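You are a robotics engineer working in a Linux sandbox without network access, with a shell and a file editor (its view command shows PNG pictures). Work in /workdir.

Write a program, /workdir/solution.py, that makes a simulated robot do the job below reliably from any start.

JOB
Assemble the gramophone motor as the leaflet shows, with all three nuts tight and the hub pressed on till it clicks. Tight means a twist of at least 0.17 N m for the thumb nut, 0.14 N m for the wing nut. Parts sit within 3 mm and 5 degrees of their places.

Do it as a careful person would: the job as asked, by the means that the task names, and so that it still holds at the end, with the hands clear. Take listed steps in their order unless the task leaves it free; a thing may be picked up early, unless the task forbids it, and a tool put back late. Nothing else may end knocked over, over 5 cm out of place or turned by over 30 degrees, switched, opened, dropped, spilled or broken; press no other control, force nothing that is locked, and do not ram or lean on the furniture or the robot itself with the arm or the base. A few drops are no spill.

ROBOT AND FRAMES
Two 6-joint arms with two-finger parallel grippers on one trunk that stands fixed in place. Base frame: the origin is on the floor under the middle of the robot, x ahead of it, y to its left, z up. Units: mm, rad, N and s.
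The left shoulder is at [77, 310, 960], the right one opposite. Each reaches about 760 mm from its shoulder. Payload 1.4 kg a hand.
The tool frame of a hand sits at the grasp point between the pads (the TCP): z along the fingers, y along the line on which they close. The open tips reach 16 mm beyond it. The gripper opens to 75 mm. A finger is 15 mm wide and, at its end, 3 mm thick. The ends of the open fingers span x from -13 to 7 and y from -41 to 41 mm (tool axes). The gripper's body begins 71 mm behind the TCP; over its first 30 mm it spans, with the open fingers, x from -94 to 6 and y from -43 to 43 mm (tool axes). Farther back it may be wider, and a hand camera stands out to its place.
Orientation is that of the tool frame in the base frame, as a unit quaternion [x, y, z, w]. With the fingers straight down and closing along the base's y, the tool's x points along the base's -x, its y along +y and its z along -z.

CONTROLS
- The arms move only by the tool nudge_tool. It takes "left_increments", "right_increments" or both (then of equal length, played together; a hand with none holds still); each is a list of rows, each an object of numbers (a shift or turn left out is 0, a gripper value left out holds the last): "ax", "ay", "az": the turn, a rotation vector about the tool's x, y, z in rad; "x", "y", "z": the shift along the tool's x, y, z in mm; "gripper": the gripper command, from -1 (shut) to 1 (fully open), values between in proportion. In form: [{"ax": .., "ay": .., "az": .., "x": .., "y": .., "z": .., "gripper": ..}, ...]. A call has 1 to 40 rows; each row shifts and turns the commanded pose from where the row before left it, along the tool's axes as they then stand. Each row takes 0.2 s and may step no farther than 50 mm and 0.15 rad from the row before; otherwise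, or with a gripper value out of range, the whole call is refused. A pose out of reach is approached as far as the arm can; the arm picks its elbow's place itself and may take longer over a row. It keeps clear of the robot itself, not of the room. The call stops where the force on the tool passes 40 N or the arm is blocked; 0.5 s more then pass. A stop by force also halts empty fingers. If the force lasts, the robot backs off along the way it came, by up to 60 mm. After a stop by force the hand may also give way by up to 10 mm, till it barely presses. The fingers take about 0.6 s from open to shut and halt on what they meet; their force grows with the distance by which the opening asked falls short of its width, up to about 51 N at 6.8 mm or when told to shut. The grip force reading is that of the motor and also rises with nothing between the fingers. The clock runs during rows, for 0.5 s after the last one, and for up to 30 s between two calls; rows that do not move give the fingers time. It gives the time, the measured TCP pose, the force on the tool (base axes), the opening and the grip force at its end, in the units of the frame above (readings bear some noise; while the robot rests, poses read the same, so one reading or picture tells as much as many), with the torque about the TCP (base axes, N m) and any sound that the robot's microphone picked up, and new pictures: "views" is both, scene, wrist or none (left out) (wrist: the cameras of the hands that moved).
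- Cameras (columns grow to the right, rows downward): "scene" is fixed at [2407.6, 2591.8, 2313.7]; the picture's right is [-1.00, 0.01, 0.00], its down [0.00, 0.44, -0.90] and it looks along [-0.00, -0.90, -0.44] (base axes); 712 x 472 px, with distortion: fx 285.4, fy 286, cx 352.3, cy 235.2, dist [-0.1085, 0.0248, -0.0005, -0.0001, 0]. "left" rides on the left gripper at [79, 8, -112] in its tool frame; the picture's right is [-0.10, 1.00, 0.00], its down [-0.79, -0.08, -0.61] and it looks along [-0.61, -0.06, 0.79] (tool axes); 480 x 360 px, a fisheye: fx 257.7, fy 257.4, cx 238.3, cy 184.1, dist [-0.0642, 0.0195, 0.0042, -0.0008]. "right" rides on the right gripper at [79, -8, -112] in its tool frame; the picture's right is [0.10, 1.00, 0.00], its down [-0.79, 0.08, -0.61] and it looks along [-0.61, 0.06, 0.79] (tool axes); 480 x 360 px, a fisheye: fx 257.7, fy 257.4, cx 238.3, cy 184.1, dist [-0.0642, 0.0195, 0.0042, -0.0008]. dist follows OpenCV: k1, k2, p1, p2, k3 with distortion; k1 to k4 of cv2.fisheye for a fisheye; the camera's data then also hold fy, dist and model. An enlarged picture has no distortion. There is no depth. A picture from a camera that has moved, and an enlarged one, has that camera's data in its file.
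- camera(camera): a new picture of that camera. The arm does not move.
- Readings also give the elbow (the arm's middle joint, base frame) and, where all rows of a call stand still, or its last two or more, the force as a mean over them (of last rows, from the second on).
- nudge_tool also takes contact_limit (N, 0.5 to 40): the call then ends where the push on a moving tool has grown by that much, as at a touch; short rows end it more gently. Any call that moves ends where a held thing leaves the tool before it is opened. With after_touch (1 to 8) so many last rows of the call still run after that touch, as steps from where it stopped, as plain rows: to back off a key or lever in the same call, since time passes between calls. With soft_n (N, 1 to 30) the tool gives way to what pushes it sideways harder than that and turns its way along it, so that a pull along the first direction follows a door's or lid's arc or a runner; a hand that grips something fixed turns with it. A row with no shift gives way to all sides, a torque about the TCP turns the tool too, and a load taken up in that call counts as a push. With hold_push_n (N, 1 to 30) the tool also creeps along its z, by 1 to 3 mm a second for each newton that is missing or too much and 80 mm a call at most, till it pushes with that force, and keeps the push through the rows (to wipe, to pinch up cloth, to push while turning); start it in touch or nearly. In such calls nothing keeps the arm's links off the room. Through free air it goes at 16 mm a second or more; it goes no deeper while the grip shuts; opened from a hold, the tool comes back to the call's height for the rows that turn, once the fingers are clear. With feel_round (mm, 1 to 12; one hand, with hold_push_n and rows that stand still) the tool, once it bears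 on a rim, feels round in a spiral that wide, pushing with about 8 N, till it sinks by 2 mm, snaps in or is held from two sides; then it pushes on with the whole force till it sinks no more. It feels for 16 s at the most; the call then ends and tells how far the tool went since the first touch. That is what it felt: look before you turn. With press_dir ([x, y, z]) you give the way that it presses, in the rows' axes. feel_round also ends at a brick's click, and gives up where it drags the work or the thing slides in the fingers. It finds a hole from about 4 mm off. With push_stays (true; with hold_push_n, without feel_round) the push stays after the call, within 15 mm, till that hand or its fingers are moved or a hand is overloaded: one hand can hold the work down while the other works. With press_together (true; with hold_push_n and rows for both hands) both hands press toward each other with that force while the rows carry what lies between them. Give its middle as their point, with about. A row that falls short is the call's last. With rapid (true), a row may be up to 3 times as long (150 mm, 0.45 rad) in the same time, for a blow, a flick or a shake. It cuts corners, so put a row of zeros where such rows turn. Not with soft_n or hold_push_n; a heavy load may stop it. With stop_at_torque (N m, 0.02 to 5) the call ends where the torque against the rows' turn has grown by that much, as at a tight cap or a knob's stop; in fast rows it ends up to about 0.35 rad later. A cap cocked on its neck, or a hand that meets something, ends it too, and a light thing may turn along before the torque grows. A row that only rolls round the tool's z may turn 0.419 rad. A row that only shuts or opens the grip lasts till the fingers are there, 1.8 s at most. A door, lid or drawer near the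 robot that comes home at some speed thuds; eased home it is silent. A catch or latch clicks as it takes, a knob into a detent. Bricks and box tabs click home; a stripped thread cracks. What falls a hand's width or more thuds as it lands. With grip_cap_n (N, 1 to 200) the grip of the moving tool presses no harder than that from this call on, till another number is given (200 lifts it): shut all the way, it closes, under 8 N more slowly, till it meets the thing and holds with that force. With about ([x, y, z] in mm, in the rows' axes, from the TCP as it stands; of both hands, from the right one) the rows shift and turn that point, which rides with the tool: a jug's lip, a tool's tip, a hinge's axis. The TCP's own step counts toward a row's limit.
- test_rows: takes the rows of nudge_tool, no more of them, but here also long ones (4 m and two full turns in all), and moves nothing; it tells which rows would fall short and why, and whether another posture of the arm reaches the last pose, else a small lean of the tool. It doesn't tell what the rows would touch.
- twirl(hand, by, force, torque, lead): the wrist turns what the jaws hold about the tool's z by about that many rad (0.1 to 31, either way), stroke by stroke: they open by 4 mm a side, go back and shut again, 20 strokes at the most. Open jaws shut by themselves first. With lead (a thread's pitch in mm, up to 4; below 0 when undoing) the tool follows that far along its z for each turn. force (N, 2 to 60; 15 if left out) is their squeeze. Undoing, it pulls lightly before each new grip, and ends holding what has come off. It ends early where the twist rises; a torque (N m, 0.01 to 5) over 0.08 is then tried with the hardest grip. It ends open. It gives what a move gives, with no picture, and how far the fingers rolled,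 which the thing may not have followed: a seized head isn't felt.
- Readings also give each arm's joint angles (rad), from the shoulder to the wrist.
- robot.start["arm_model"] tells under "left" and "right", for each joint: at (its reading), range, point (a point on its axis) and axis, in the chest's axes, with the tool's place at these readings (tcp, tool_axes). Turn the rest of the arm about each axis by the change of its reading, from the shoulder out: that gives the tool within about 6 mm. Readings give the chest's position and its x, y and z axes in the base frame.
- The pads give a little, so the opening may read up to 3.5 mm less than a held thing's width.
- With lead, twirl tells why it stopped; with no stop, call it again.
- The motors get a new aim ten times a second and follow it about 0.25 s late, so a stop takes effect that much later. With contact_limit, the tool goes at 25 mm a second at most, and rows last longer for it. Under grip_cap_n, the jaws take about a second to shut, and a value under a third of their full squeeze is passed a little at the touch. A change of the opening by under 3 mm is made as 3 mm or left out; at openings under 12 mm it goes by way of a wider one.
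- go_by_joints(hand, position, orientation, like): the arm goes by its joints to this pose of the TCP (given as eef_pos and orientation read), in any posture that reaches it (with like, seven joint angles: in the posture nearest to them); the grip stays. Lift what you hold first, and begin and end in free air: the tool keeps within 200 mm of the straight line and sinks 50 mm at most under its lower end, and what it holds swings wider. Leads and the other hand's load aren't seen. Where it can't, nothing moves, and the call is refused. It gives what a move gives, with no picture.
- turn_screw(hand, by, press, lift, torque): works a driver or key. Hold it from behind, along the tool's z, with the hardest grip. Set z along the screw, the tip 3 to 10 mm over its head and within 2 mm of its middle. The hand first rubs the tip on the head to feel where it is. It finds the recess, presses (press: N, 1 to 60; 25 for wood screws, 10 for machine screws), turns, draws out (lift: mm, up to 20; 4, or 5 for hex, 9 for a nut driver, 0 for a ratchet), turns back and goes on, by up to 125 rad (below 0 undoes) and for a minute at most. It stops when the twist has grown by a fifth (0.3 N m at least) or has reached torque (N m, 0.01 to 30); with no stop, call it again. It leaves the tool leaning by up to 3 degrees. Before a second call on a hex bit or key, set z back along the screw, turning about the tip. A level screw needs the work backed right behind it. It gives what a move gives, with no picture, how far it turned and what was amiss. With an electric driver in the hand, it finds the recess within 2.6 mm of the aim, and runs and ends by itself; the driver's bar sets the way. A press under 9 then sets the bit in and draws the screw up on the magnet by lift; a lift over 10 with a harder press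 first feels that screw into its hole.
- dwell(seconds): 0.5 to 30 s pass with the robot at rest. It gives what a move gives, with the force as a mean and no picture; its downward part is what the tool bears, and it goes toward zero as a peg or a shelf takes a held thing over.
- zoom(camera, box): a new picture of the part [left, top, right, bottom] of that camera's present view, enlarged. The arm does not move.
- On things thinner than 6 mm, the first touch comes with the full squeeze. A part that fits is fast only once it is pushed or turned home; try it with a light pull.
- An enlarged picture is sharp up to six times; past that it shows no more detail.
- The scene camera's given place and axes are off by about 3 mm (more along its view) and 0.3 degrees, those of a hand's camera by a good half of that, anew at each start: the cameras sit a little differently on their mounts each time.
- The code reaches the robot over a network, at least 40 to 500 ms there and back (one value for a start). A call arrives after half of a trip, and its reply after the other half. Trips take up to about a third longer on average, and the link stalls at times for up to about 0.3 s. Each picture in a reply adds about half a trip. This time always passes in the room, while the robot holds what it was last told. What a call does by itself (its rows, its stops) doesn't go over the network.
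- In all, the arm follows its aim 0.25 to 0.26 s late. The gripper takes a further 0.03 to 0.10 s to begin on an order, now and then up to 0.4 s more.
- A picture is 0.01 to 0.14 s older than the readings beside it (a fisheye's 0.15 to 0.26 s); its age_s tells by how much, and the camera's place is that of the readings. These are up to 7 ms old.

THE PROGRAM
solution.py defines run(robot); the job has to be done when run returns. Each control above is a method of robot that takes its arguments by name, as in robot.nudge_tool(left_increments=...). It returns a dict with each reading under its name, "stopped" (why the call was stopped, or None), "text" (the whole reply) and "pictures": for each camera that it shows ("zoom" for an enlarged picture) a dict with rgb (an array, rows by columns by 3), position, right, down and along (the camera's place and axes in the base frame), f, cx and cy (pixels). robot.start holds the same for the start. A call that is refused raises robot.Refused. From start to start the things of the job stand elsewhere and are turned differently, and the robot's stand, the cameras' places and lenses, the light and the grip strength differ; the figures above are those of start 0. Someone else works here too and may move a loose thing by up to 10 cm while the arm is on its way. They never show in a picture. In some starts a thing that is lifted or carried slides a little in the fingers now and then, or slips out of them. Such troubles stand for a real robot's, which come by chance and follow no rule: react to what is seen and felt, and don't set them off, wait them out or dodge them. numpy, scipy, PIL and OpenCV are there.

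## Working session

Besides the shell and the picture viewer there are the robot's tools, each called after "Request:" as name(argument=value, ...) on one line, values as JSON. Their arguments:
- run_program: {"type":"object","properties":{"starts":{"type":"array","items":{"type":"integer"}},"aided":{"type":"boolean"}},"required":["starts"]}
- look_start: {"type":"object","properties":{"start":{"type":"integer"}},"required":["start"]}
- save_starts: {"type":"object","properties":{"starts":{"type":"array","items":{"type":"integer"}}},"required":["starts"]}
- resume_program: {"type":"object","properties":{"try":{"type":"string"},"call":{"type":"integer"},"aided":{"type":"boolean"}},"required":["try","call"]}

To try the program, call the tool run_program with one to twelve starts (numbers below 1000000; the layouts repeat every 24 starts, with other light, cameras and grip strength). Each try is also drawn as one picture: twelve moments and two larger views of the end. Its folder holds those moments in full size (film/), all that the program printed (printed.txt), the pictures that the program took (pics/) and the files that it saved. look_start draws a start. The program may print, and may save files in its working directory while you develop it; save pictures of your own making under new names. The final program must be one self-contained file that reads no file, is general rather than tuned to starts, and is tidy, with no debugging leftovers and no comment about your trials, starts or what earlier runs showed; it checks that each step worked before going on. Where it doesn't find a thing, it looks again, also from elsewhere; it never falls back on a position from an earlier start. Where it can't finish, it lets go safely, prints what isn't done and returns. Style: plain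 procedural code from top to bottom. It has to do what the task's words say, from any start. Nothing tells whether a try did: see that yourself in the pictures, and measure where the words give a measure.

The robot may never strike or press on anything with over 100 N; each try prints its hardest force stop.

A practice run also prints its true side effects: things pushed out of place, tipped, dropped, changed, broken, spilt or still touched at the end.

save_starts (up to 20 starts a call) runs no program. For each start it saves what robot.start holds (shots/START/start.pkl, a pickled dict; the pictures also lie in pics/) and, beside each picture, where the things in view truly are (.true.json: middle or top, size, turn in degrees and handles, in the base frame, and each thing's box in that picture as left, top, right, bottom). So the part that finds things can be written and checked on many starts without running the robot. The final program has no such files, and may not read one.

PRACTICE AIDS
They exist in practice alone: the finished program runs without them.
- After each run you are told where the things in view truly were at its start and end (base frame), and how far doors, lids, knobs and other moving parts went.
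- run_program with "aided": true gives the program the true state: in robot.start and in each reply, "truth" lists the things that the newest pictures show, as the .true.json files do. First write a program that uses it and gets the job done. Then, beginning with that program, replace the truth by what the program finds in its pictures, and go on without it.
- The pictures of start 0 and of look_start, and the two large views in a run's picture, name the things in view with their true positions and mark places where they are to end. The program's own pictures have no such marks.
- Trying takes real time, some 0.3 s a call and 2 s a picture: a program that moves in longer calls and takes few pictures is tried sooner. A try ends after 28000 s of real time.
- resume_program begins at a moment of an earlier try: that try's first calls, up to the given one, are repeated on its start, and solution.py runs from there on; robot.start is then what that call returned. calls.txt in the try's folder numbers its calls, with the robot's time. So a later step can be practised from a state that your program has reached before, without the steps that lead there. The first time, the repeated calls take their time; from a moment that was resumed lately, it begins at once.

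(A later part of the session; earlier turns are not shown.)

```bash
cd /workdir && cat src/70_handling.py src/75_fastening.py src/80_job.py
```

```text
# ---------------------------------------------------------------- looking at parts

def blockers_of(name):
    return standing_things([name])


def refit(hand, name, reach, turn=0.0):
    """Looks at a part that lies within reach mm, and so many rad about its axis, of where it was seen.
    Tells whether it is there."""
    thing, blockers = job.things[name], blockers_of(name)
    view = look(hand, middle_of(thing.solid, thing.pose), size_of(thing.solid) + 2 * reach + 15)
    guesses = [thing.pose @ spin(angle) for angle in np.linspace(-turn, turn, 2 * int(turn / 0.06) + 1)]
    guess = sweep(view, thing.solid, guesses, reach, 0.5, blockers)[0]
    spread = (2 + reach / 2, 2 + reach / 2, 1.5, 0.01, 0.01, 0.05 + turn)
    result = fit([view], thing.solid, guess, spread, blockers=blockers, prior=thing.pose)
    if result.score > 0.33:
        thing.pose = nearest_like(thing, result.pose, thing.pose)
    return result.score > 0.33


def refit_held():
    """Measures how the part sits in the fingers. Tells whether it was seen there. A picture tells
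    little about its distance, so it is taken to have stayed in place unless it plainly has not."""
    held, pads = job.held, np.array([0, 0, 10.0])
    thing = job.things[held.name]
    m, options = thing.solid, dict(pivot=pads, prior=held.pose, axes=held.pose[:3, :3])
    view = in_tool_frame(look(held.hand, middle_of(m, tool_pose(held.hand) @ held.pose), size_of(m) + 25))
    free = fit([view], m, held.pose, (3, 0.7, 3, 0.01, 0.1, 0.1), search=2.5, **options)
    if free.score < 0.35:
        tipped = [turned(held.pose, rot([0, angle, 0]), pads) for angle in np.arange(-0.6, 0.61, 0.06)]
        other = best_fit([view], m, sweep(view, m, tipped, 10, 0.6)[:3], (6, 1, 6, 0.02, 0.3, 0.2), **options)
        free = other if other.score > free.score + 0.08 else free
    firm = fit([view], m, free.pose, (0.2, 0.2, 0.2, 0.002, 0.003, 0.1), search=1, **options)
    result = firm if firm.score > free.score - 0.06 else free
    if result.score > 0.25:
        held.pose = nearest_like(thing, result.pose, held.pose)
    return result.score > 0.25


def bed_offset(hand, point, before=None, doubt=1.0):
    """Where the bed truly lies in the frame that the readings give, as seen around a point.
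    before is what a picture from nearly the same place has shown, doubt how many mm that may be off."""
    view, bed = look(hand, point * [0.8, 0.7, 0.6], 220), assembly()
    hiding = standing_things([name for name, thing in job.things.items() if thing.fixed] + ['board'])
    if job.held is not None:
        hiding.append((swollen(job.things[job.held.name].solid, 1.5), view.tool @ job.held.pose))
    if before is not None:
        result = fit([view], bed, before, doubt * np.array([1, 1, 0.7, 0.003, 0.003, 0.006]), pivot=point, blockers=hiding)
        return result.pose if result.score > 0.3 else before
    options = dict(pivot=point, blockers=hiding, search=2.5, prior=np.eye(4))
    guesses = [np.eye(4), sweep(view, bed, [twist(np.r_[0, 0, 0, 0, 0, yaw], point) for yaw in (-0.015, 0, 0.015)], 14, 0.8, hiding)[0]]
    spread = (4, 4, 3, 0.01, 0.01, 0.012)
    result = thorough_fit([view], bed, best_fit([view], bed, guesses, spread, **options).pose, spread, [(0, 4, 0), (4, 0, 0)], **options)
    return result.pose if result.score > 0.3 else np.eye(4)


def over_post(thing, T):
    return np.linalg.norm((T - thing.seat)[:2, 3]) < 8 and T[2, 2] > 0.95


def is_raised(name):
    """Tells whether the part is on its stand or on its post."""
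    return stand_of(name) is not None or over_post(job.things[name], job.things[name].pose)


def upright_on_seat(thing):
    """The part's seat, turned as the part is if that may be any way."""
    return thing.seat if len(thing.likes) == 1 else pose(p=thing.seat[:3, 3]) @ spin(heading(thing.pose))


def still_there(hand, name):
    """Looks at a part from above. Tells whether it lies about as was thought; if not, finds how it lies."""
    thing, before = job.things[name], job.things[name].pose
    middle = middle_of(thing.solid, before)
    if is_raised(name):
        seen = refit(hand, name, 16)
    else:
        result = identify(hand, [name], middle)
        seen = result is not None and (result.merit > LIKELY or alike(thing, result.pose, before, 10, 10 * DEG))
        thing.pose = nearest_like(thing, result.pose, before) if seen else before
    if not seen:
        find_again(name, middle)
    return seen and alike(thing, thing.pose, before, 18, 9 * DEG)


def height_on_post(hand, name):
    """Measures how a part sits on its post. Gives how far it is over its seat, or None if it is not there."""
    thing = job.things[name]
    seat = thing.pose = upright_on_seat(thing)
    place, blockers = bed_offset(hand, seat[:3, 3] + thing.rise * UP) @ seat, blockers_of(name)
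    view = look(hand, middle_of(thing.solid, place), size_of(thing.solid) + 30)
    spread = (0.5, 0.5, 1, 0.005, 0.005, 0.003 + 0.1 * (size_of(thing.solid) < 60))
    results = [fit([view], thing.solid, shift(0, 0, lift) @ place, spread, blockers=blockers, search=1.2)
               for lift in np.arange(0, min(thing.rise, 24), 2.0)]
    best = max(results, key=lambda result: result.score - 0.03 * (result is not results[0]))
    thing.pose = seat @ inv(place) @ best.pose
    return thing.pose[2, 3] - seat[2, 3] if best.score > 0.25 else None


# ---------------------------------------------------------------- taking and putting

def close_on(name, move):
    """Brings the open fingers round the part and shuts them. Tells whether they hold it."""
    thing, hand = job.things[name], move.hand
    for _ in range(4):
        steer(hand, thing.pose @ move.grip, gain=0.8)
        if (abs(miss_of(hand, thing.pose @ move.grip)[:3]) < (1.5, 1.5, max(1, move.bite / 5))).all():
            break
    set_gap(hand, 0)
    if not -min(5, move.width / 2) < gap_of(hand) - move.width < 3:
        return False
    within = inv(tool_pose(hand)) @ thing.pose
    closing = (thing.pose[:3, :3].T @ (thing.pose @ move.grip)[:3, 1])
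    within = turned(within, turn_onto(within[:3, :3] @ closing, (0, 1, 0)), apply(within, move.centre))
    job.held = SimpleNamespace(hand=hand, name=name, width=move.width, gap=gap_of(hand),
                               pose=shift(0, -apply(within, move.centre)[1], 0) @ within)
    thing.pose = None
    return True


def take(name, move):
    """Grips the part and lifts it. Tells whether that worked."""
    thing, hand, gap = job.things[name], move.hand, move.width + 14
    thing.pose = move.start
    travel(hand, thing.pose @ move.grip @ shift(0, 0, -48), gap=min(gap + 6, FULL_GAP))
    if not still_there(hand, name):
        return False
    approach = (30, 5 if gap < FULL_GAP else move.bite + 6)
    glide(hand, [thing.pose @ move.grip @ shift(0, 0, -back) for back in approach], stride=14, gap=gap)
    if not (refit(hand, name, 4) and close_on(name, move)):
        thing.failures.append(thing.pose @ move.grip)
        open_and_leave(hand, gap)
        return False
    if stand_of(name):
        del job.things[stand_of(name)].load[name]
    glide(hand, [tool_pose(hand), shift(0, 0, 45) @ tool_pose(hand)], stride=9)
    return True


def height_over(hand, goal):
    return -miss_of(hand, goal)[2]


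def slack_of(hand):
    """How far the command lies under the one that would just hold the tool where it is."""
    return (aim_for(hand, tool_pose(hand)) - job.aims[hand])[2, 3]


def touch_down(goal, rise, depth):
    """Lowers the held part squarely till it is depth mm on its post or bears on something. Tells if it went on."""
    hand = job.held.hand
    for _ in range(6):
        steer(hand, level_with(hand, goal), drop=np.clip(height_over(hand, goal) - rise - 2.5, 0.3, 6))
        if slack_of(hand) > 14:
            return False
        if np.linalg.norm(miss_of(hand, goal)[:2]) < 0.7 and height_over(hand, goal) < rise + 5:
            break
    steer(hand, level_with(hand, goal), drop=np.clip(height_over(hand, goal) - rise + depth, 3, 12), push=1.5, stride=3)
    if rise - depth < height_over(hand, goal) < rise - 1.2:
        steer(hand, tool_pose(hand), push=1.5, stride=3)
    return height_over(hand, goal) < rise - depth


def thread_on(seat, bed):
    """Brings the held part onto its post. Gives the tool's pose for the seat, or None if it did not go on.
    Where a small part bears on the tip, both are equally far from the camera, so a picture shows the miss."""
    held, hand, thing = job.held, job.held.hand, job.things[job.held.name]
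    tip, small = seat[:3, 3] + thing.rise * UP, size_of(thing.solid) < 150
    doubt, depth = 1.0 if small else 0.3, np.clip((thing.rise - thing.thread) / 3, 3, 7)
    above = shift(0, 0, thing.rise + 9) @ bed @ seat @ inv(held.pose)
    if np.linalg.norm(miss_of(hand, above)[:2]) > 3 and height_over(hand, above) > 7:
        steer(hand, level_with(hand, above), gain=0.8)
    steer(hand, above, gain=0.8)
    bed = bed_offset(hand, tip, bed, doubt)
    place, gain = bed @ seat, 1.0
    ray = unit(tip - apply(tool_pose(hand), mount_of(hand)[:3, 3]))
    ahead = unit(ray * [1, 1, 0])
    for along, across in ((0, 0), (0, 0), (1.3, 0), (-1.3, 0), (0, 0), (0, 1.3), (0, -1.3), (2.6, 0), (-2.6, 0)):
        offset = along * ahead + across * np.cross(UP, ahead)
        goal = pose(p=offset) @ place @ inv(held.pose)
        if touch_down(goal, thing.rise, depth):
            return goal
        refit_held()
        T = tool_pose(hand) @ held.pose
        miss = untwist(shift(0, 0, thing.rise) @ bed_offset(hand, tip, bed, doubt) @ seat @ inv(T), T[:3, 3])
        if miss[2] > -8:
            miss[:3] += offset - small * np.clip(miss[2] / ray[2], -5, 5) * ray
            height = small * np.clip(T[2, 3] - place[2, 3] - thing.rise + 0.5, -2, 3)
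            place = twist(np.r_[gain * np.clip(miss[:2], -4, 4), height, 0, 0, gain * miss[5]], place[:3, 3]) @ place
            gain = 0.6
        glide(hand, [tool_pose(hand), shift(0, 0, 12 + 5 * (not small)) @ tool_pose(hand)], stride=5)
    return None


def wiggle(hand, point, turn):
    """Rocks the hand a little about a point, and turns it to and fro about the upright there."""
    A, pivot = job.aims[hand], apply(job.read_poses[hand] @ inv(tool_pose(hand)), point)
    phases = np.arange(1, 9) * np.pi / 4
    send(hand, [twist(np.r_[0, 0, 0, 0.012 * out[:2], turn * out[1]], pivot) @ A for out in spokes(phases)] + [A])


def lower(goal):
    """Lowers the held part along its post till it bears. Tells how far it is then above the goal."""
    hand = job.held.hand
    if height_over(hand, goal) > 1.5:
        glide(hand, [level_with(hand, goal), goal], stride=6, push=1.5)
    for push in (3, 5, 7):
        if height_over(hand, goal) < 2:
            break
        send(hand, steps_between(job.aims[hand], aim_for(hand, goal, push), 4))
        if height_over(hand, goal) > 2:
            wiggle(hand, apply(tool_pose(hand), job.held.pose[:3, 3]), 0.1 if is_round(job.things[job.held.name]) else 0.01)
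    return height_over(hand, goal)


def put(name, seat):
    """Threads the held part onto its post and lowers it till it bears. Tells whether it may be let go."""
    thing, held, hand = job.things[name], job.held, job.held.hand
    aside = -55 if name == 'bridge' else 0
    hand_there = apply(seat @ inv(held.pose), hand_points(gap_of(hand)))
    over = max(thing.rise + 14, 6 - clearance(relief(standing_things(), 8), hand_there))
    travel(hand, shift(aside, 0, over) @ seat @ inv(held.pose))
    refit_held()
    bed = bed_offset(hand, seat[:3, 3] + thing.rise * UP)
    if aside:
        glide(hand, [shift(0, 0, over) @ bed @ seat @ inv(held.pose)], stride=12)
    goal = thread_on(seat, bed)
    if goal is None:
        return False
    if lower(shift(0, 0, thing.thread) @ goal) < max(3.5, thing.rise - thing.thread - 15):
        return True
    glide(hand, [tool_pose(hand), shift(0, 0, over) @ goal], stride=6)
    return False


def set_down(T):
    """Lowers the held part to the board, about as the pose T says."""
    held, hand = job.held, job.held.hand
    travel(hand, shift(0, 0, 35) @ T @ inv(held.pose))
    refit_held()
    goal = T @ inv(held.pose)
    goal = shift(0, 0, BOARD_TOP - apply(goal, carried_points(hand))[:, 2].min()) @ goal
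    steer(hand, shift(0, 0, 5) @ goal, gain=1, stride=8)
    steer(hand, level_with(hand, goal), drop=4 + height_over(hand, goal), stride=3)


def open_and_leave(hand, gap):
    """Eases the hand, sets the fingers and draws them back along their length."""
    glide(hand, [tool_pose(hand)], stride=15)
    set_gap(hand, gap)
    glide(hand, [tool_pose(hand) @ shift(0, 0, -48)], stride=10)


def let_go(T):
    """Opens the fingers just enough, and lifts the hand off the part, which is left at T."""
    held, job.held = job.held, None
    job.things[held.name].pose = T
    open_and_leave(held.hand, held.width + 9)



# ---------------------------------------------------------------- nuts and hub

TIPS_OVER_SEAT = {'left thumb nut': 5.5, 'right thumb nut': 5.5, 'wing nut': 9.0}


def plan_turning(name):
    """The hand that swings round a nut most freely, the tool's pose in the middle of the swing, and
    how far that reaches to either side."""
    tips, plans = job.things[name].seat[:3, 3] + TIPS_OVER_SEAT[name] * UP, []
    for hand in HANDS:
        for lean in np.array([12, 15, 20, 25]) * DEG:
            middle = pose(downward(bearing(hand, tips), lean), tips) @ shift(-2, 0, -TIP)
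            for reach in np.array([104, 97, 90]) * DEG:
                poses = [turned(middle, rot(angle * UP), tips) for angle in np.linspace(-reach, reach, 9)]
                room = min(room_in_joints(joints_for(hand, T)) for T in poses)
                plans.append(SimpleNamespace(worth=min(room, 0.1) + (reach - lean) / 10, hand=hand,
                                             middle=middle, axis=tips, reach=reach, angle=0.0))
    return max(plans, key=lambda plan: plan.worth)


def swing(plan, end, step, gap, **options):
    """Sets the fingers, then turns the hand about the nut's axis to an angle. Tells whether it stopped early."""
    angles = np.linspace(plan.angle, end, int(abs(end - plan.angle) / step) + 2)[1:]
    aims = [aim_for(plan.hand, plan.bed @ turned(plan.middle, rot(angle * UP), plan.axis)) for angle in angles]
    stopped = send(plan.hand, [job.aims[plan.hand]] + aims, gap, rapid=step > 0.15, **options)
    plan.angle = wrap(heading(tool_pose(plan.hand)) - heading(plan.bed @ plan.middle))
    return bool(stopped)


def facing_wings(plan, name):
    """Measures how far the wing nut has come. Gives the highest angle of the swing at which the
    fingers face the tips of its wings."""
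    thing, highest = job.things[name], plan.reach + 6 * DEG
    before = thing.pose
    if refit(plan.hand, name, 2, turn=0.4):
        thing.pose = pose(p=np.r_[before[:2, 3], thing.pose[2, 3]]) @ spin(heading(thing.pose))
    return min(plan.reach, highest - (highest - heading(thing.pose) + heading(plan.bed @ plan.middle)) % np.pi)


def screw_down(name):
    """Runs a nut down its thread stroke by stroke, and tightens it where it meets its seat.
    Gives the hand that did it."""
    thing, plan = job.things[name], plan_turning(name)
    hand, width = plan.hand, thing.grips[0].width
    wide, light = (width + 9, width - 3.2) if is_round(thing) else (width + 14, width - 2.2)
    travel(hand, shift(0, 0, 35) @ plan.middle, gap=wide)
    plan.bed = bed_offset(hand, plan.axis)
    thing.pose = plan.bed @ thing.pose
    glide(hand, [shift(0, 0, 20) @ plan.bed @ plan.middle, plan.bed @ plan.middle], stride=8)
    plan.bed = pose(p=0.7 * np.clip(miss_of(hand, plan.bed @ plan.middle)[:3], -2, 2) * UP) @ plan.bed
    met_seat = tight = False
    for _ in range(36):
        start = (0.6 if met_seat else plan.reach) if is_round(thing) else facing_wings(plan, name)
        swing(plan, start, 0.38, wide)
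        start = plan.angle
        if met_seat:
            tight, met_seat = swing(plan, max(start - 1.2, -plan.reach), 0.06, 0, stop_at_torque=thing.tight), False
        else:
            met_seat = swing(plan, -plan.reach, 0.38, light, stop_at_torque=0.1)
        thing.pose = thing.pose @ spin(plan.angle - start)
        if tight:
            break
    open_and_leave(hand, wide)
    if not tight:
        raise Stuck(f'the {name} does not come tight')
    return hand


def press_home():
    """Presses the held part down, harder and harder, till it is heard to click. Tells whether it was."""
    hand = job.held.hand
    T = tool_pose(hand)
    for push in (8, 13, 18, 23, 27, 31, 35):
        stopped = send(hand, steps_between(job.aims[hand], aim_for(hand, T, push), 8))
        if any(sound in str(job.reading.get('heard')) for sound in ('snap', 'click')):
            return True
        if stopped:
            break
    return False


# ---------------------------------------------------------------- the job

def begin(robot):
    job.robot, job.held = robot, None
    note_reading(robot.start)
    job.aims = dict(job.read_poses)
    job.mounts = {hand: inv(job.aims[hand]) @ camera_pose(robot.start['pictures'][hand]) for hand in HANDS}
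    job.lenses = {hand: dict(robot.start['pictures'][hand], rgb=None, mount=job.mounts[hand]) for hand in HANDS}
    job.parked = {hand: False for hand in HANDS}
    job.first_guess, job.errors, job.sights = shift(-450, 0, -750), np.zeros(54), []
    update_estimate(0)
    parts, stands = make_parts(), make_stands()
    job.parts, job.stands, job.things = list(parts), list(stands), {**parts, **stands}
    for name, m in (('bed', make_bed()), ('board', make_board()), ('unexplored', make_unexplored())):
        job.things[name] = SimpleNamespace(solid=m, pose=np.eye(4), fixed=name == 'bed')


def make_move(name, move):
    """Takes a part to a stop on the way, or onto its post. Tells whether it was left on the post."""
    if not take(name, move):
        return False
    if move.rest is not None:
        set_down(move.goal)
        let_go(move.rest)
        return False
    if not any(put(name, move.goal) for _ in range(3)):
        raise Stuck(f'the {name} does not go onto its post')
    clicked = name != 'hub' or press_home()
    let_go(move.goal)
    if not clicked:
        raise Stuck('the hub does not click')
    return True


def after_slip(name, move):
    """Frees the hand that has lost a part. Tells whether that was over its post; if not, finds it."""
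    thing, held, job.held = job.things[name], job.held, None
    T = tool_pose(held.hand) @ held.pose
    open_and_leave(held.hand, held.width + 9)
    if over_post(thing, T):
        thing.pose = move.goal
    else:
        find_again(name, middle_of(thing.solid, T))
    return over_post(thing, T)


def is_seated(hand, name):
    """Looks at a part that was left on its post, and screws it down if it is a nut."""
    thing = job.things[name]
    height = height_on_post(hand, name)
    if thing.thread and height is not None and height < thing.thread + 3:
        height = height_on_post(screw_down(name), name)
        if height is None or height > 2.5:
            raise Stuck(f'the {name} is tight, but not seen on its seat')
    if height is None:
        find_again(name, thing.seat[:3, 3])
        return False
    return height < 2.5 and (len(thing.likes) > 1 or abs(wrap(heading(thing.pose) - heading(thing.seat))) < 3.5 * DEG)


def fit_part(name):
    """Brings a part to its seat, move by move."""
    thing = job.things[name]
    for _ in range(14):
        move = plan_move(name)
        if move is None:
            raise Stuck(f'the {name} lies where no grip reaches it')
        try:
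            on_post = make_move(name, move)
        except Slipped:
            on_post = after_slip(name, move)
        if on_post and is_seated(move.hand, name):
            thing.pose, thing.fixed = upright_on_seat(thing), True
            return
    raise Stuck(f'the {name} could not be brought to its place')


def lay_aside():
    """Lays the held part on a free spot of the board."""
    held, thing = job.held, job.things[job.held.name]
    x, y = free_spots(size_of(thing.solid) / 2, reliefs(held.name)[0])[1 if held.hand == 'left' else 2]
    T = pose(downward(bearing(held.hand, np.array([x, y, 0])), 0.2) @ held.pose[:3, :3], (x, y, 0))
    T = lowered(thing.solid, T, BOARD_TOP)
    set_down(T)
    let_go(T)


def run(robot):
    begin(robot)
    troubles = Stuck, Slipped, robot.Refused
    try:
        survey()
        for name in job.parts:
            fit_part(name)
        print('The motor is assembled.')
    except troubles as trouble:
        print('Stopped:', trouble)
        print('Not done:', ', '.join(name for name in job.parts if not job.things[name].fixed))
    for last_step in [lay_aside] * (job.held is not None) + [lambda: park('left'), lambda: park('right')]:
        try:
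            last_step()
        except troubles as trouble:
            job.held = None
            print('While clearing the hands:', trouble)
```

```bash
cd /workdir && cat src/devhook.py src/full.py src/first.py; cat tmp/ed.py; cat tmp/dev.py; cat tmp/sum.py
```

```text
# ======== DEV HOOK ========
import pickle, time, os, sys, traceback
np.set_printoptions(precision=2, suppress=True, linewidth=200)
DEV = SimpleNamespace(calls=0, moves=[], n=0, t0=time.time(), last=None, pics=[], truth={}, origin=None, view=None, sim=0.0, result=None)
def note_truth(rep):
    tr = rep.get('truth')
    if not tr: return
    tr = tr['things'] if isinstance(tr, dict) else tr
    for t in tr:
        if t['name'] == 'motor bed': DEV.origin = np.array([t['centre'][0], t['centre'][1], 752.0])
    DEV.truth_now = tr
TRUE_NAMES = {'barrel': 'spring barrel', 'spindle': 'turntable spindle', 'brake': 'speed brake', 'left pillar': 'pillar', 'right pillar': 'pillar', 'bridge': 'motor bridge',
              'left thumb nut': 'thumb nut', 'right thumb nut': 'thumb nut', 'ratchet': 'ratchet wheel', 'hub': 'turntable hub'}
def true_text(name, T):
    if DEV.origin is None or T is None: return ''
    c = middle_of(job.things[name].solid, T)
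    ts = [t for t in DEV.truth_now if t['name'] == TRUE_NAMES.get(name, name)]
    if not ts: return 'TRUE unseen'
    t = min(ts, key=lambda t: np.linalg.norm(t['centre'] - DEV.origin - c))
    return f"TRUE {t['centre'] - DEV.origin} d {(t['centre'] - DEV.origin - c).round(0)} yaw {t['yaw']} tilt {t['tilt']}"
def pose_text(name, T=None):
    T = job.things[name].pose if T is None else T
    if T is None: return 'None'
    return f"{middle_of(job.things[name].solid, T).round(1)} head {heading(T)/DEG:.0f} tilt {angle_between(T[:3,2],UP)/DEG:.0f} " + true_text(name, T)
class Spy:
    def __init__(s, r): s.r = r; s.start = r.start; s.Refused = r.Refused; DEV.truth_now = []; note_truth(r.start)
    def __getattr__(s, name):
        def f(**k):
            DEV.calls += 1; t = time.time(); rep = getattr(s.r, name)(**k); DEV.last = rep; DEV.sim += time.time() - t; note_truth(rep)
            if name not in ('zoom', 'camera', 'test_rows'):
                DEV.moves.append(dict(call=DEV.calls, name=name, args=k, rep={a: b for a, b in rep.items() if a not in ('pictures', 'truth')}))
                if rep.get('stopped'): say('STOPPED', rep['stopped'])
                if rep.get('heard'): say('HEARD', rep['heard'])
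            return rep
        return f
def say(*a):
    print(f"[{DEV.calls} t={job.reading['clock']:.0f} r={time.time()-DEV.t0:.0f}/{DEV.sim:.0f}]", *a, flush=True)
def overlay(view, items, text='', k=2, blockers=(), marks=()):
    k = 1 if view.rgb.shape[1] > 1000 else k
    im = cv2.resize((255 * (view.rgb[:, :, ::-1] / 255.) ** 0.75).astype(np.uint8), None, fx=k, fy=k, interpolation=cv2.INTER_CUBIC)
    for i, (m, T) in enumerate(items):
        e = outline(view, m, T, [o for j, o in enumerate(items) if j != i] + list(blockers), spacing=4)
        if not len(e): continue
        for p, w in zip(in_picture(view, e, T)[0], matches(view, e, T, 1.3)[2]):
            cv2.circle(im, tuple(np.round(((p + 0.5) * k - 0.5) * 8).astype(int)), 9, (0, 255, 0) if w > 0.3 else (255, 0, 255), -1, cv2.LINE_AA, 3)
    for i, p in enumerate(marks): cv2.circle(im, tuple(np.round(project(view, p) * k).astype(int)), 14, (0, 255, 255), 1, cv2.LINE_AA)
    im = np.ascontiguousarray(im[::-1, ::-1]); DEV.n += 1
    cv2.putText(im, f'{DEV.n} c{DEV.calls} {text}', (5, 32), 0, 1.1, (0, 0, 255), 2)
    cv2.imwrite(f'ov_{DEV.n:03d}.jpg', im, [cv2.IMWRITE_JPEG_QUALITY, 80]); DEV.pics[-1]['ov'] = DEV.n; return DEV.n
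def mm_deg(x): return np.asarray(x) * [1, 1, 1, 1 / DEG, 1 / DEG, 1 / DEG]
_note_sight = note_sight
def note_sight(view, f, rounds=1):
    n = overlay(view, [(assembly(), f.pose)], 'bed')
    _note_sight(view, f, rounds)
    h, q, cam, piv, w = job.sights[-1]
    say(f'ov{n} sight {h} score {f.score:.2f} off', mm_deg(untwist(f.pose, f.pivot)).round(1), 'resid', mm_deg(untwist(true_camera(h, q, estimate(h)) @ inv(cam), piv)).round(1))
_hand_view = hand_view
def hand_view(hand, picture, rgb, f, centre):
    v = DEV.view = _hand_view(hand, picture, rgb, f, centre)
    DEV.pics.append(dict(call=DEV.calls, hand=hand, wide=rgb.shape[1] > 1000, f=f, centre=centre, camera=v.camera, tool=v.tool, joints=v.joints, gap=gap_of(hand),
                         poses={n: (t.pose, t.fixed) for n, t in job.things.items()}, held=job.held and dict(vars(job.held)), truth=DEV.truth_now))
    return v
def checkpoint(tag):
    job.dev_calls, job.dev_origin = DEV.calls, DEV.origin
    pickle.dump({k: v for k, v in vars(job).items() if k not in ('robot', 'reading')}, open(f'state_{DEV.calls:04d}_{tag.replace(" ", "_")}.pkl', 'wb'))
    say('checkpoint', tag); dump()
def restore(robot, blob):
    import base64, zlib
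    vars(job).update(pickle.loads(zlib.decompress(base64.b64decode(blob)))); job.robot = robot; DEV.calls = job.dev_calls; DEV.origin = job.dev_origin
    job.reading = robot.start
    fresh = {**make_parts(), **make_stands()}
    for n, t in fresh.items():
        t.pose, t.fixed = job.things[n].pose, job.things[n].fixed
        if hasattr(t, 'load'): t.load = job.things[n].load
    job.things.update(fresh); job.things['bed'].solid = make_bed()
def dump():
    pickle.dump(dict(moves=DEV.moves, pics=DEV.pics), open('log.pkl', 'wb'))
def slack(h): return (aim_for(h, tool_pose(h)) - job.aims[h])[2, 3]
def F(h): return np.array(job.reading[h+'_ft_force'])
def wrapfn(name, after):
    g = globals()
    if name not in g: return
    f = g[name]
    def w(*a, **k):
        r = f(*a, **k); after(r, *a, **k); return r
    g[name] = w
def _after_steer(r, h, goal, drop=0.0, **k):
    say(f'    steer drop {drop:.1f} miss', mm_deg(miss_of(h, goal)).round(1), f'z {tool_pose(h)[2,3]:.1f} slack {slack(h):.1f} Fz {F(h)[2]}')
wrapfn('steer', _after_steer)
_fit = fit
def fit(views, m, T, *a, **k):
    r = _fit(views, m, T, *a, **k); DEV.fit = (views[0], m, k.get('prior') if k.get('prior') is not None else T, r, k.get('blockers', ())); return r
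_tfit = thorough_fit
def thorough_fit(views, m, T, *a, **k):
    r = _tfit(views, m, T, *a, **k); DEV.fit = (views[0], m, k.get('prior') if k.get('prior') is not None else T, r, k.get('blockers', ())); return r
def score_at(v, m, T, bl=()):
    e = outline_in_phase(v, m, T, bl)
    return (matches(v, e, T, 1.3)[2] @ e[:, CREASE]) / (e[:, CREASE].sum() + 10) if len(e) else 0
def lag_weight(h):
    q = reading_joints(h); th = job.things[job.held.name]; p = middle_of(th.solid, job.held.pose)
    z = np.array([apply(forward(h, q + dq), p)[2] for dq in np.vstack([np.zeros(6), 1e-5 * np.eye(6)])]); g = (z[1:] - z[0]) / 1e-5 / STIFFNESS
    lag = backward(h, job.aims[h]) - q; w = 1 / np.array([3, 8, 8, 8, 4, 4]) ** 2
    return (g * w) @ lag / ((g * w) @ g)
def _after_travel(r, h, goal, *a, **k):
    say('  travel', h, 'miss', mm_deg(miss_of(h, goal)).round(1), 'gap', gap_of(h), f'weight {lag_weight(h):.1f}' if job.held else '')
wrapfn('travel', _after_travel)
def _after_take(r, name, mv):
    say('  took', name, r, 'gap', gap_of(mv.hand), 'grip force', job.reading[mv.hand + '_gripper_force'])
wrapfn('take', _after_take)
def _show(tag):
    def after(res, *a, **k):
        v, m, T, r, bl = DEV.fit; names = [x for x in a if isinstance(x, str)]
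        n = overlay(v, [(m, r.pose)], tag + ' ' + ' '.join(names), blockers=bl)
        say(f'  ov{n}', tag, *names, f'score {r.score:.2f}/{r.total:.0f} moved', mm_deg(untwist(r.pose @ inv(T), r.pivot)).round(1), pose_text(names[1]) if tag == 'refit' else '')
    return after
for _n in ('refit', 'bed_offset'): wrapfn(_n, _show(_n))
_refit_held = refit_held
def refit_held(*a, **k):
    before = job.held.pose; res = _refit_held(*a, **k); m = job.things[job.held.name].solid; v = in_tool_frame(DEV.view)
    n = overlay(v, [(m, job.held.pose)], 'held ' + job.held.name)
    say(f'  ov{n} held', job.held.name, res, f'score {score_at(v, m, job.held.pose):.2f} moved', mm_deg(untwist(job.held.pose @ inv(before), np.array([0, 0, 10.]))).round(1), 'gap', gap_of(job.held.hand), pose_text(job.held.name, DEV.view.tool @ job.held.pose))
    return res
_recognise = recognise
def recognise(*a, **k):
    DEV.result = _recognise(*a, **k); return DEV.result
def _after_identify(res, hand, names, spot, *a, **k):
    r = DEV.result
    n = overlay(DEV.view, [(job.things[r.name].solid, r.pose)] if r else [], f'id {r and r.name} {r and round(r.merit, 2)}')
    say(f'  ov{n} identify', hand, spot, '->', res, f'({r.name} merit {r.merit:.2f} score {r.score:.2f} {pose_text(r.name, r.pose)})' if r else '')
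wrapfn('identify', _after_identify)
def _after_spots(res, view):
    n = overlay(view, [(t.solid, t.pose) for k, t in job.things.items() if t.pose is not None and k not in ('board', 'unexplored')], 'spots', marks=res[:12])
    say(f'ov{n} spots', [tuple(map(int, p[:2])) for p in res[:12]])
wrapfn('odd_spots', _after_spots)
def _after_stand(res, name):
    v, m, T, r, bl = DEV.fit
    say(f'ov{overlay(v, [(m, r.pose)], name)} stand', name, f'score {r.score:.2f}', job.things[name].pose[:3, 3], pose_text(name))
wrapfn('find_stand', _after_stand)
def _after_height(res, hand, name):
    th = job.things[name]; place = DEV.bed @ th.pose; bl = blockers_of(name)
    say(f'  ov{overlay(DEV.view, [(th.solid, place)], "height " + name, blockers=bl)} HEIGHT', name, res and round(res, 1), f'score {score_at(DEV.view, th.solid, place, bl):.2f}', pose_text(name))
wrapfn('height_on_post', _after_height)
wrapfn('bed_offset', lambda r, *a, **k: setattr(DEV, 'bed', r))
def _after_plan(mv, name):
    if mv is None: return say('PLAN', name, 'NONE', pose_text(name))
    lean = lambda T: round(np.degrees(np.arctan2(-(T @ mv.grip)[2, 0], -(T @ mv.grip)[2, 2])))
    say('PLAN', name, mv.hand, f'cost {mv.cost:.1f} leans', lean(mv.start), lean(mv.goal), 'from', middle_of(job.things[name].solid, mv.start), 'to', 'SEAT' if mv.rest is None else pose_text(name, mv.rest).split('TRUE')[0])
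wrapfn('plan_move', _after_plan)
wrapfn('plan_turning', lambda p, name: say('TURN', name, p.hand, f'reach {p.reach/DEG:.0f}'))
def _after_swing(res, plan, end, step, gap, **k):
    h = plan.hand; goal = plan.bed @ turned(plan.middle, rot(plan.angle * UP), plan.axis)
    say(f'    swing to {end/DEG:.0f} at {plan.angle/DEG:.0f} gap {gap:.1f}/{gap_of(h)} grip {job.reading[h+"_gripper_force"]} stop {res} miss', mm_deg(miss_of(h, goal)).round(1), 'Tz', job.reading[h + '_wrist_torque'][2], 'Fz', F(h)[2])
wrapfn('swing', _after_swing)
wrapfn('wiggle', lambda r, h, *a: say(f'    wiggled z {tool_pose(h)[2,3]:.1f} slack {slack(h):.1f}'))
wrapfn('lower', lambda r, *a: say(f'  lowered, height {r:.1f}'))
wrapfn('touch_down', lambda r, *a: say('  touch_down', r, 'goal', a[0][:3,3]))
wrapfn('press_home', lambda r: say('  pressed', r, F(job.held.hand)))
wrapfn('after_slip', lambda r, name, mv: say('AFTER SLIP', name, r))
wrapfn('survey', lambda r: checkpoint('survey'))
wrapfn('calibrate', lambda r, h: checkpoint('cal_' + h))
wrapfn('fit_part', lambda r, name: checkpoint(name))
_run, _begin, _survey, _fit_part = run, begin, survey, fit_part
def run(robot):
    try:
        _run(Spy(robot))
    except Exception:
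        traceback.print_exc(file=sys.stdout)
    finally:
        dump()
def begin(robot):
    restore(robot, STATE) if 'STATE' in globals() else _begin(robot)
def survey():
    if 'unexplored' in job.things: _survey()
def fit_part(name):
    if job.things[name].fixed: return
    _fit_part(name)
    if name == globals().get('LAST'): raise Stuck('dev stop')

LAST='barrel'
def sub(p,a,b):
    p='/workdir/src/'+p; s=open(p).read(); assert s.count(a)==1,(p,s.count(a),a); open(p,'w').write(s.replace(a,b))
def subfn(p,name,new):
    import re
    p='/workdir/src/'+p; s=open(p).read()
    m=re.search(r'^def '+name+r'\(.*?(?=\n\n\n|\n*\Z)',s,re.S|re.M); assert m,name
    open(p,'w').write(s[:m.start()]+new.strip('\n')+s[m.end():])
import sys,pickle,time,json,glob
for _f in sorted(glob.glob('/workdir/src/[1-8][0-9]_*.py')): exec(compile(open(_f).read(),_f,'exec'))
np.set_printoptions(precision=2,suppress=True,linewidth=200)
def cam_pose(p):
    u,_,vt=np.linalg.svd(np.array([p['right'],p['down'],p['along']],float).T); return pose(u@vt,p['position'])
def rpose(r,h): return pose(Rotation.from_quat(r[h+'_orientation']).as_matrix(),r[h+'_eef_pos'])
def pview(p,cam=None): return make_view(p['rgb'],p['f'],(p['cx'],p['cy']),cam_pose(p) if cam is None else cam)
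def sheet(ims,cols,out,w=None):
    w=w or ims[0].shape[1]
    ims=[cv2.resize(np.ascontiguousarray(i),(w,w*i.shape[0]//i.shape[1]),interpolation=cv2.INTER_AREA) for i in ims]
    H=max(i.shape[0] for i in ims); ims=[np.vstack([i,np.zeros((H-i.shape[0],w,3),np.uint8)]) for i in ims]
    while len(ims)%cols: ims.append(np.zeros_like(ims[0]))
    cv2.imwrite(out,np.vstack([np.hstack(ims[i:i+cols]) for i in range(0,len(ims),cols)]))
def draw(view,items,k=2,text='',gamma=0.75,blockers=()):
    im=cv2.resize((255*(view.rgb[:,:,::-1]/255.)**gamma).astype(np.uint8),None,fx=k,fy=k,interpolation=cv2.INTER_CUBIC)
    for i,(m,T) in enumerate(items):
        e=outline(view,m,T,[o for j,o in enumerate(items) if j!=i]+list(blockers),spacing=4)
        if not len(e): continue
        uv=in_picture(view,e,T)[0]; w=matches(view,e,T,1.3)[2]
        for p,ww in zip(uv,w): cv2.circle(im,tuple(np.round(((p+0.5)*k-0.5)*8).astype(int)),8,(0,255,0) if ww>0.3 else (255,0,255),-1,cv2.LINE_AA,3)
    im=np.ascontiguousarray(im[::-1,::-1]); cv2.putText(im,text,(5,30),0,1,(0,0,255),2); return im
def bundle(build,g,free,views,Ts,widths=(5,4,3,2,1.5,1.3,1.3),gs=1.0,spread=(3,3,3,.03,.03,.03),group=None,blockers=None,pivots=None):
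    """geometry fit; Ts are poses per group"""
    global steps_along
    g=dict(g); g0=dict(g); group=group or list(range(len(views))); T0=list(Ts); Ts=list(Ts); nf=len(free); orig=steps_along
    for width in widths:
        rec=[]
        def record(L): rec.append(orig(L)); return rec[-1]
        steps_along=record; m=build(g); ms=[]
        for k in free:
            it=iter(rec); steps_along=lambda L: next(it); ms.append(build({**g,k:g[k]+0.01}))
        steps_along=orig
        m.edges[:,TOOTH]=np.arange(len(m.edges))
        H=np.zeros((nf+6*len(Ts),)*2); b=np.zeros(len(H)); sc=[]
        for i,v in enumerate(views):
            T=Ts[group[i]]; e=outline(v,m,T,blockers[i] if blockers else ())
            if len(e)<5: continue
            idx=e[:,TOOTH].astype(int); slope,r,w=matches(v,e,T,width); sc.append(w.mean()); w=w*e[:,CREASE]/(width+.5)**2
            J=np.zeros((len(e),len(H))); radial=unit(e[:,POINT]-m.edges[idx,POINT])
            for j,mm in enumerate(ms):
                d=mm.edges[idx,POINT]-m.edges[idx,POINT]+radial*(abs(mm.edges[idx,LIMB])-abs(m.edges[idx,LIMB]))[:,None]
                J[:,j]=((d@T[:3,:3].T)*slope).sum(1)/0.01
            piv=T0[group[i]][:3,3] if pivots is None else pivots[group[i]]
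            J[:,nf+6*group[i]:nf+6*group[i]+6]=np.c_[slope,np.cross(apply(T,e[:,POINT])-piv,slope)]
            H+=J.T@(J*w[:,None]); b+=J.T@(w*r)
        W=np.r_[np.full(nf,1/gs**2),np.tile(1/np.square(spread),len(Ts))]
        P=[T0[i][:3,3] if pivots is None else pivots[i] for i in range(len(Ts))]
        b-=W*np.concatenate([[g[k]-g0[k] for k in free]]+[untwist(T@inv(t0),p) for T,t0,p in zip(Ts,T0,P)])
        H+=np.diag(W); x=np.linalg.solve(H,b)
        for j,k in enumerate(free): g[k]+=x[j]
        Ts=[twist(x[nf+6*i:nf+6*i+6],P[i])@T for i,T in enumerate(Ts)]
    sd=np.sqrt(np.diag(np.linalg.inv(H)))
    print(' '.join(f'{k}={g[k]:.2f}({sd[j]:.2f})' for j,k in enumerate(free)),'score',np.round(np.mean(sc),2))
    return g,Ts
def undist(p,f=600,c=(240,240),n=480):
    u,v=np.meshgrid(np.arange(n),np.arange(n)); P=np.stack([(u-c[0])/f,(v-c[1])/f,np.ones_like(u)],-1).reshape(1,-1,3)
    K=np.array([[p['f'],0,p['cx']],[0,p['fy'],p['cy']],[0,0,1]])
    uv=cv2.fisheye.projectPoints(P,np.zeros(3),np.zeros(3),K,np.array(p['dist'][:4],float))[0].reshape(n,n,2).astype(np.float32)
    return dict(p,rgb=cv2.remap(p['rgb'],uv,None,cv2.INTER_CUBIC),f=f,cx=c[0],cy=c[1])
import sys,re,glob
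for d in sorted(sum([glob.glob(f'/workdir/runs/{a}*') for a in sys.argv[1:]],[])):
    out=[]; cur=''; last=''
    for l in open(d+'/printed.txt'):
        m=re.match(r'\[(\d+) t=(\d+) r=(\d+)/\d+\]\s*(.*)',l)
        if not m:
            out.append(cur+' !! '+l.strip()[:110]); cur=''; continue
        c,t,r,x=m.groups(); last=f'c{c} t{t} r{r}'
        if x.startswith('PLAN'):
            g=re.search(r'(left|right) cost (\S+) leans (\S+) (\S+)',x)
            cur+=(f' {g[1][0]}({g[3]},{g[4]}){"" if "SEAT" in x else "S"}' if g else ' NONE')
        elif x.startswith('touch_down'): cur+='+' if 'True' in x else '-'
        elif x.startswith('took') and 'False' in x: cur+='x'
        elif 'left the tool' in x: cur+=' SLIP'
        elif x.startswith('DROP'): cur+=' DROP'
        elif x.startswith('RAKE'): cur+=' RAKE'
        elif x.startswith('FIND'): cur+=' FIND'
        elif x.startswith('wiggled'): cur+='w'
        elif 'HEIGHT' in x: cur+=' h'+re.search(r'HEIGHT [a-z ]+? (-?[\d.]+|None)',x)[1]
        elif x.startswith('checkpoint'):
            n=x.split(' ',1)[1]
            if not n.startswith('cal'): out.append(f'{n.replace("left ","L").replace("right ","R")[:6]}@{c}{cur}')
            cur=''
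    print(d.split('/')[-1],last,'\n  ',' | '.join(out),cur)
```

```bash
cd /workdir && cat tmp/plan2.py tmp/lay.py tmp/mont.py tmp/f; ls runs | tail -20; ls runs/035_start29 | head -30; ls runs/035_start29/pics | head
```

```text
exec(open('/workdir/tmp/dev.py').read())
S=pickle.load(open('/workdir/runs/009_start1/state_0038_cal.pkl','rb'))
PEGS={'left pillar':(-40,60),'right pillar':(-40,0),'second wheel':(40,75),'governor':(40,-5),'spindle':(40,-75),'brake':(-35,-65)}
NAMES={'spring barrel':'barrel','pawl':'pawl','ratchet wheel':'ratchet','wing nut':'wing nut','turntable hub':'hub','motor bridge':'bridge'}
def setup(s):
    vars(job).update(pickle.loads(pickle.dumps(S)))
    T=json.load(open(f'/workdir/shots/{s}/pics/000_left.true.json'))['things']
    Y0=[t for t in T if t['name']=='motor bridge'][0]['centre'][1]-268; O=np.array([465,Y0,752])
    job.first_guess=shift(0,-35-Y0,0)@job.first_guess; job.sights=[]; job.bases={h:arm_base(h,estimate(h)) for h in HANDS}
    job.things={'bed':SimpleNamespace(solid=make_bed(),pose=np.eye(4),fixed=True),'board':SimpleNamespace(solid=make_board(),pose=np.eye(4),fixed=False)}
    job.things.update(make_parts()); job.things.update(make_stands()); job.stands=list(make_stands())
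    job.things['leaflet'].pose=shift(205,0,-12)
    for n,P in (('peg board',shift(65,-260,0)),('bridge rest',shift(10,268,0))):
        job.things[n].pose=P
        for k,U in job.things[n].load.items(): job.things[k].pose=P@U
    nuts=sorted([t for t in T if t['name']=='thumb nut'],key=lambda t:-t['centre'][1])
    for t in T:
        n=NAMES.get(t['name']) or (['left thumb nut','right thumb nut'][nuts.index(t)] if t in nuts else None)
        if not n: continue
        th=job.things[n]; tilt=t['tilt']*DEG; c=np.array(t['centre'])-O
        if n=='wing nut': R=spin((t['yaw']+90)*DEG)@pose(rot([0,tilt,0]))
        elif n=='pawl': R=spin((t['yaw']-90)*DEG)@pose(rot([tilt,0,0]))
        elif n=='bridge': R=np.eye(4)
        else: R=pose(rot([0,tilt*np.sign(c[0]),0]))
        R=pose(p=c-middle_of(th.solid,R))@R
        if n!='bridge': R=shift(0,0,-clearance(relief([(make_board(),np.eye(4))],0),apply(R,np.vstack([corners_of(th.solid),th.solid.edges[::3,POINT]*[.9,.9,1]])))if tilt else 0)@R
        th.pose=R
    return Y0
if __name__=='__main__':
  for s in map(int,sys.argv[1:]):
    Y0=setup(s); out=[]; t=time.time()
    for n in make_parts():
        th=job.things[n]; txt=n.replace('left ','L').replace('right ','R')[:6]
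        for k in range(5):
            mv=plan_move(n)
            if mv is None: txt+=' NONE'; break
            lean=lambda T: round(np.degrees(np.arctan2(-(T@mv.grip)[2,0],-(T@mv.grip)[2,2])))
            txt+=f' {mv.hand[0]}{mv.cost:.1f}({lean(mv.start)},{lean(mv.goal)})' if (mv.cost>2.5 or k) else ''
            if mv.rest is None: break
            th.pose=mv.rest
        if ' ' in txt[6:] or '(' in txt or 'NONE' in txt: out.append(txt)
        th.pose=th.seat; th.fixed=True
        if th.thread:
            p=plan_turning(n); out.append(f'turn {p.hand[0]}{p.reach/DEG:.0f}/{angle_between(p.middle[:3,2],-UP)/DEG:.0f}/{(p.worth-(p.reach-angle_between(p.middle[:3,2],-UP))/10)/DEG:.1f}')
    print(s,Y0,f'{time.time()-t:.0f}s',' | '.join(out),flush=True)
import json,glob
for s in range(40):
    t=json.load(open(f'shots/{s}/pics/000_left.true.json'))['things']
    out=[]
    for th in t:
        if th['name'] in('second wheel','governor','pillar','bridge rest','turntable spindle','speed brake'): continue
        out.append(f"{th['name'][:5]}{th['name'][-2:]}{[int(x) for x in th['centre']]}y{int(th['yaw'])}t{th['tilt']}".replace(' ',''))
    if s<26: print(s,' '.join(out))
import sys,cv2,numpy as np
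# mont.py run cols n1 n2 ...   (overlay numbers)  -> tmp/m.jpg
run,cols=sys.argv[1],int(sys.argv[2]); w=1600//cols; ims=[]
for a in sys.argv[3:]:
    r=run
    if ':' in a: r,a=a.split(':')
    ns=range(int(a.split('-')[0]),int(a.split('-')[1])+1) if '-' in a and a[0].isdigit() and '.' not in a else [a]
    for n in ns:
        im=cv2.imread(f'/workdir/runs/{r}/ov_{int(n):03d}.jpg' if str(n).isdigit() else f'/workdir/runs/{r}/{n}')
        ims.append(cv2.resize(im,(w,w*im.shape[0]//im.shape[1]),interpolation=cv2.INTER_AREA))
while len(ims)%cols: ims.append(np.zeros_like(ims[0]))
rows=[]
for i in range(0,len(ims),cols):
    H=max(x.shape[0] for x in ims[i:i+cols]); rows.append(np.hstack([np.vstack([x,np.zeros((H-x.shape[0],w,3),np.uint8)]) for x in ims[i:i+cols]]))
cv2.imwrite('/workdir/tmp/m.jpg',np.vstack(rows),[cv2.IMWRITE_JPEG_QUALITY,88])
#!/bin/bash
# f run a b
awk -F'[][ ]' -v a=$2 -v b=$3 '$2>=a && $2<=b' /workdir/runs/$1/printed.txt | sed 's/ r=[0-9/]*//; s/; the commanded pose is now the measured one//; s/  */ /g; s/\[ /[/g' | cut -c1-${4:-220}
028_start1
029_start1
030_start17
030_start22
031_start16
031_start4
032_start22
033_start22
034_start13
034_start2
034_start5
034_start8
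035_start26
035_start28
035_start29
035_start32
035_start37
035_start41
035_start43
035_start47
calls.txt
film
film.png
log.pkl
ov_001.jpg
ov_002.jpg
ov_003.jpg
ov_004.jpg
ov_005.jpg
ov_006.jpg
ov_007.jpg
ov_008.jpg
ov_009.jpg
ov_010.jpg
ov_011.jpg
ov_012.jpg
ov_013.jpg
ov_014.jpg
ov_015.jpg
ov_016.jpg
ov_017.jpg
ov_018.jpg
ov_019.jpg
ov_020.jpg
ov_021.jpg
ov_022.jpg
ov_023.jpg
ov_024.jpg
ov_025.jpg
ov_026.jpg
000_left.json
000_left.png
000_right.json
000_right.png
000_scene.json
000_scene.png
003_left.json
003_left.png
004_zoom.json
004_zoom.png
```

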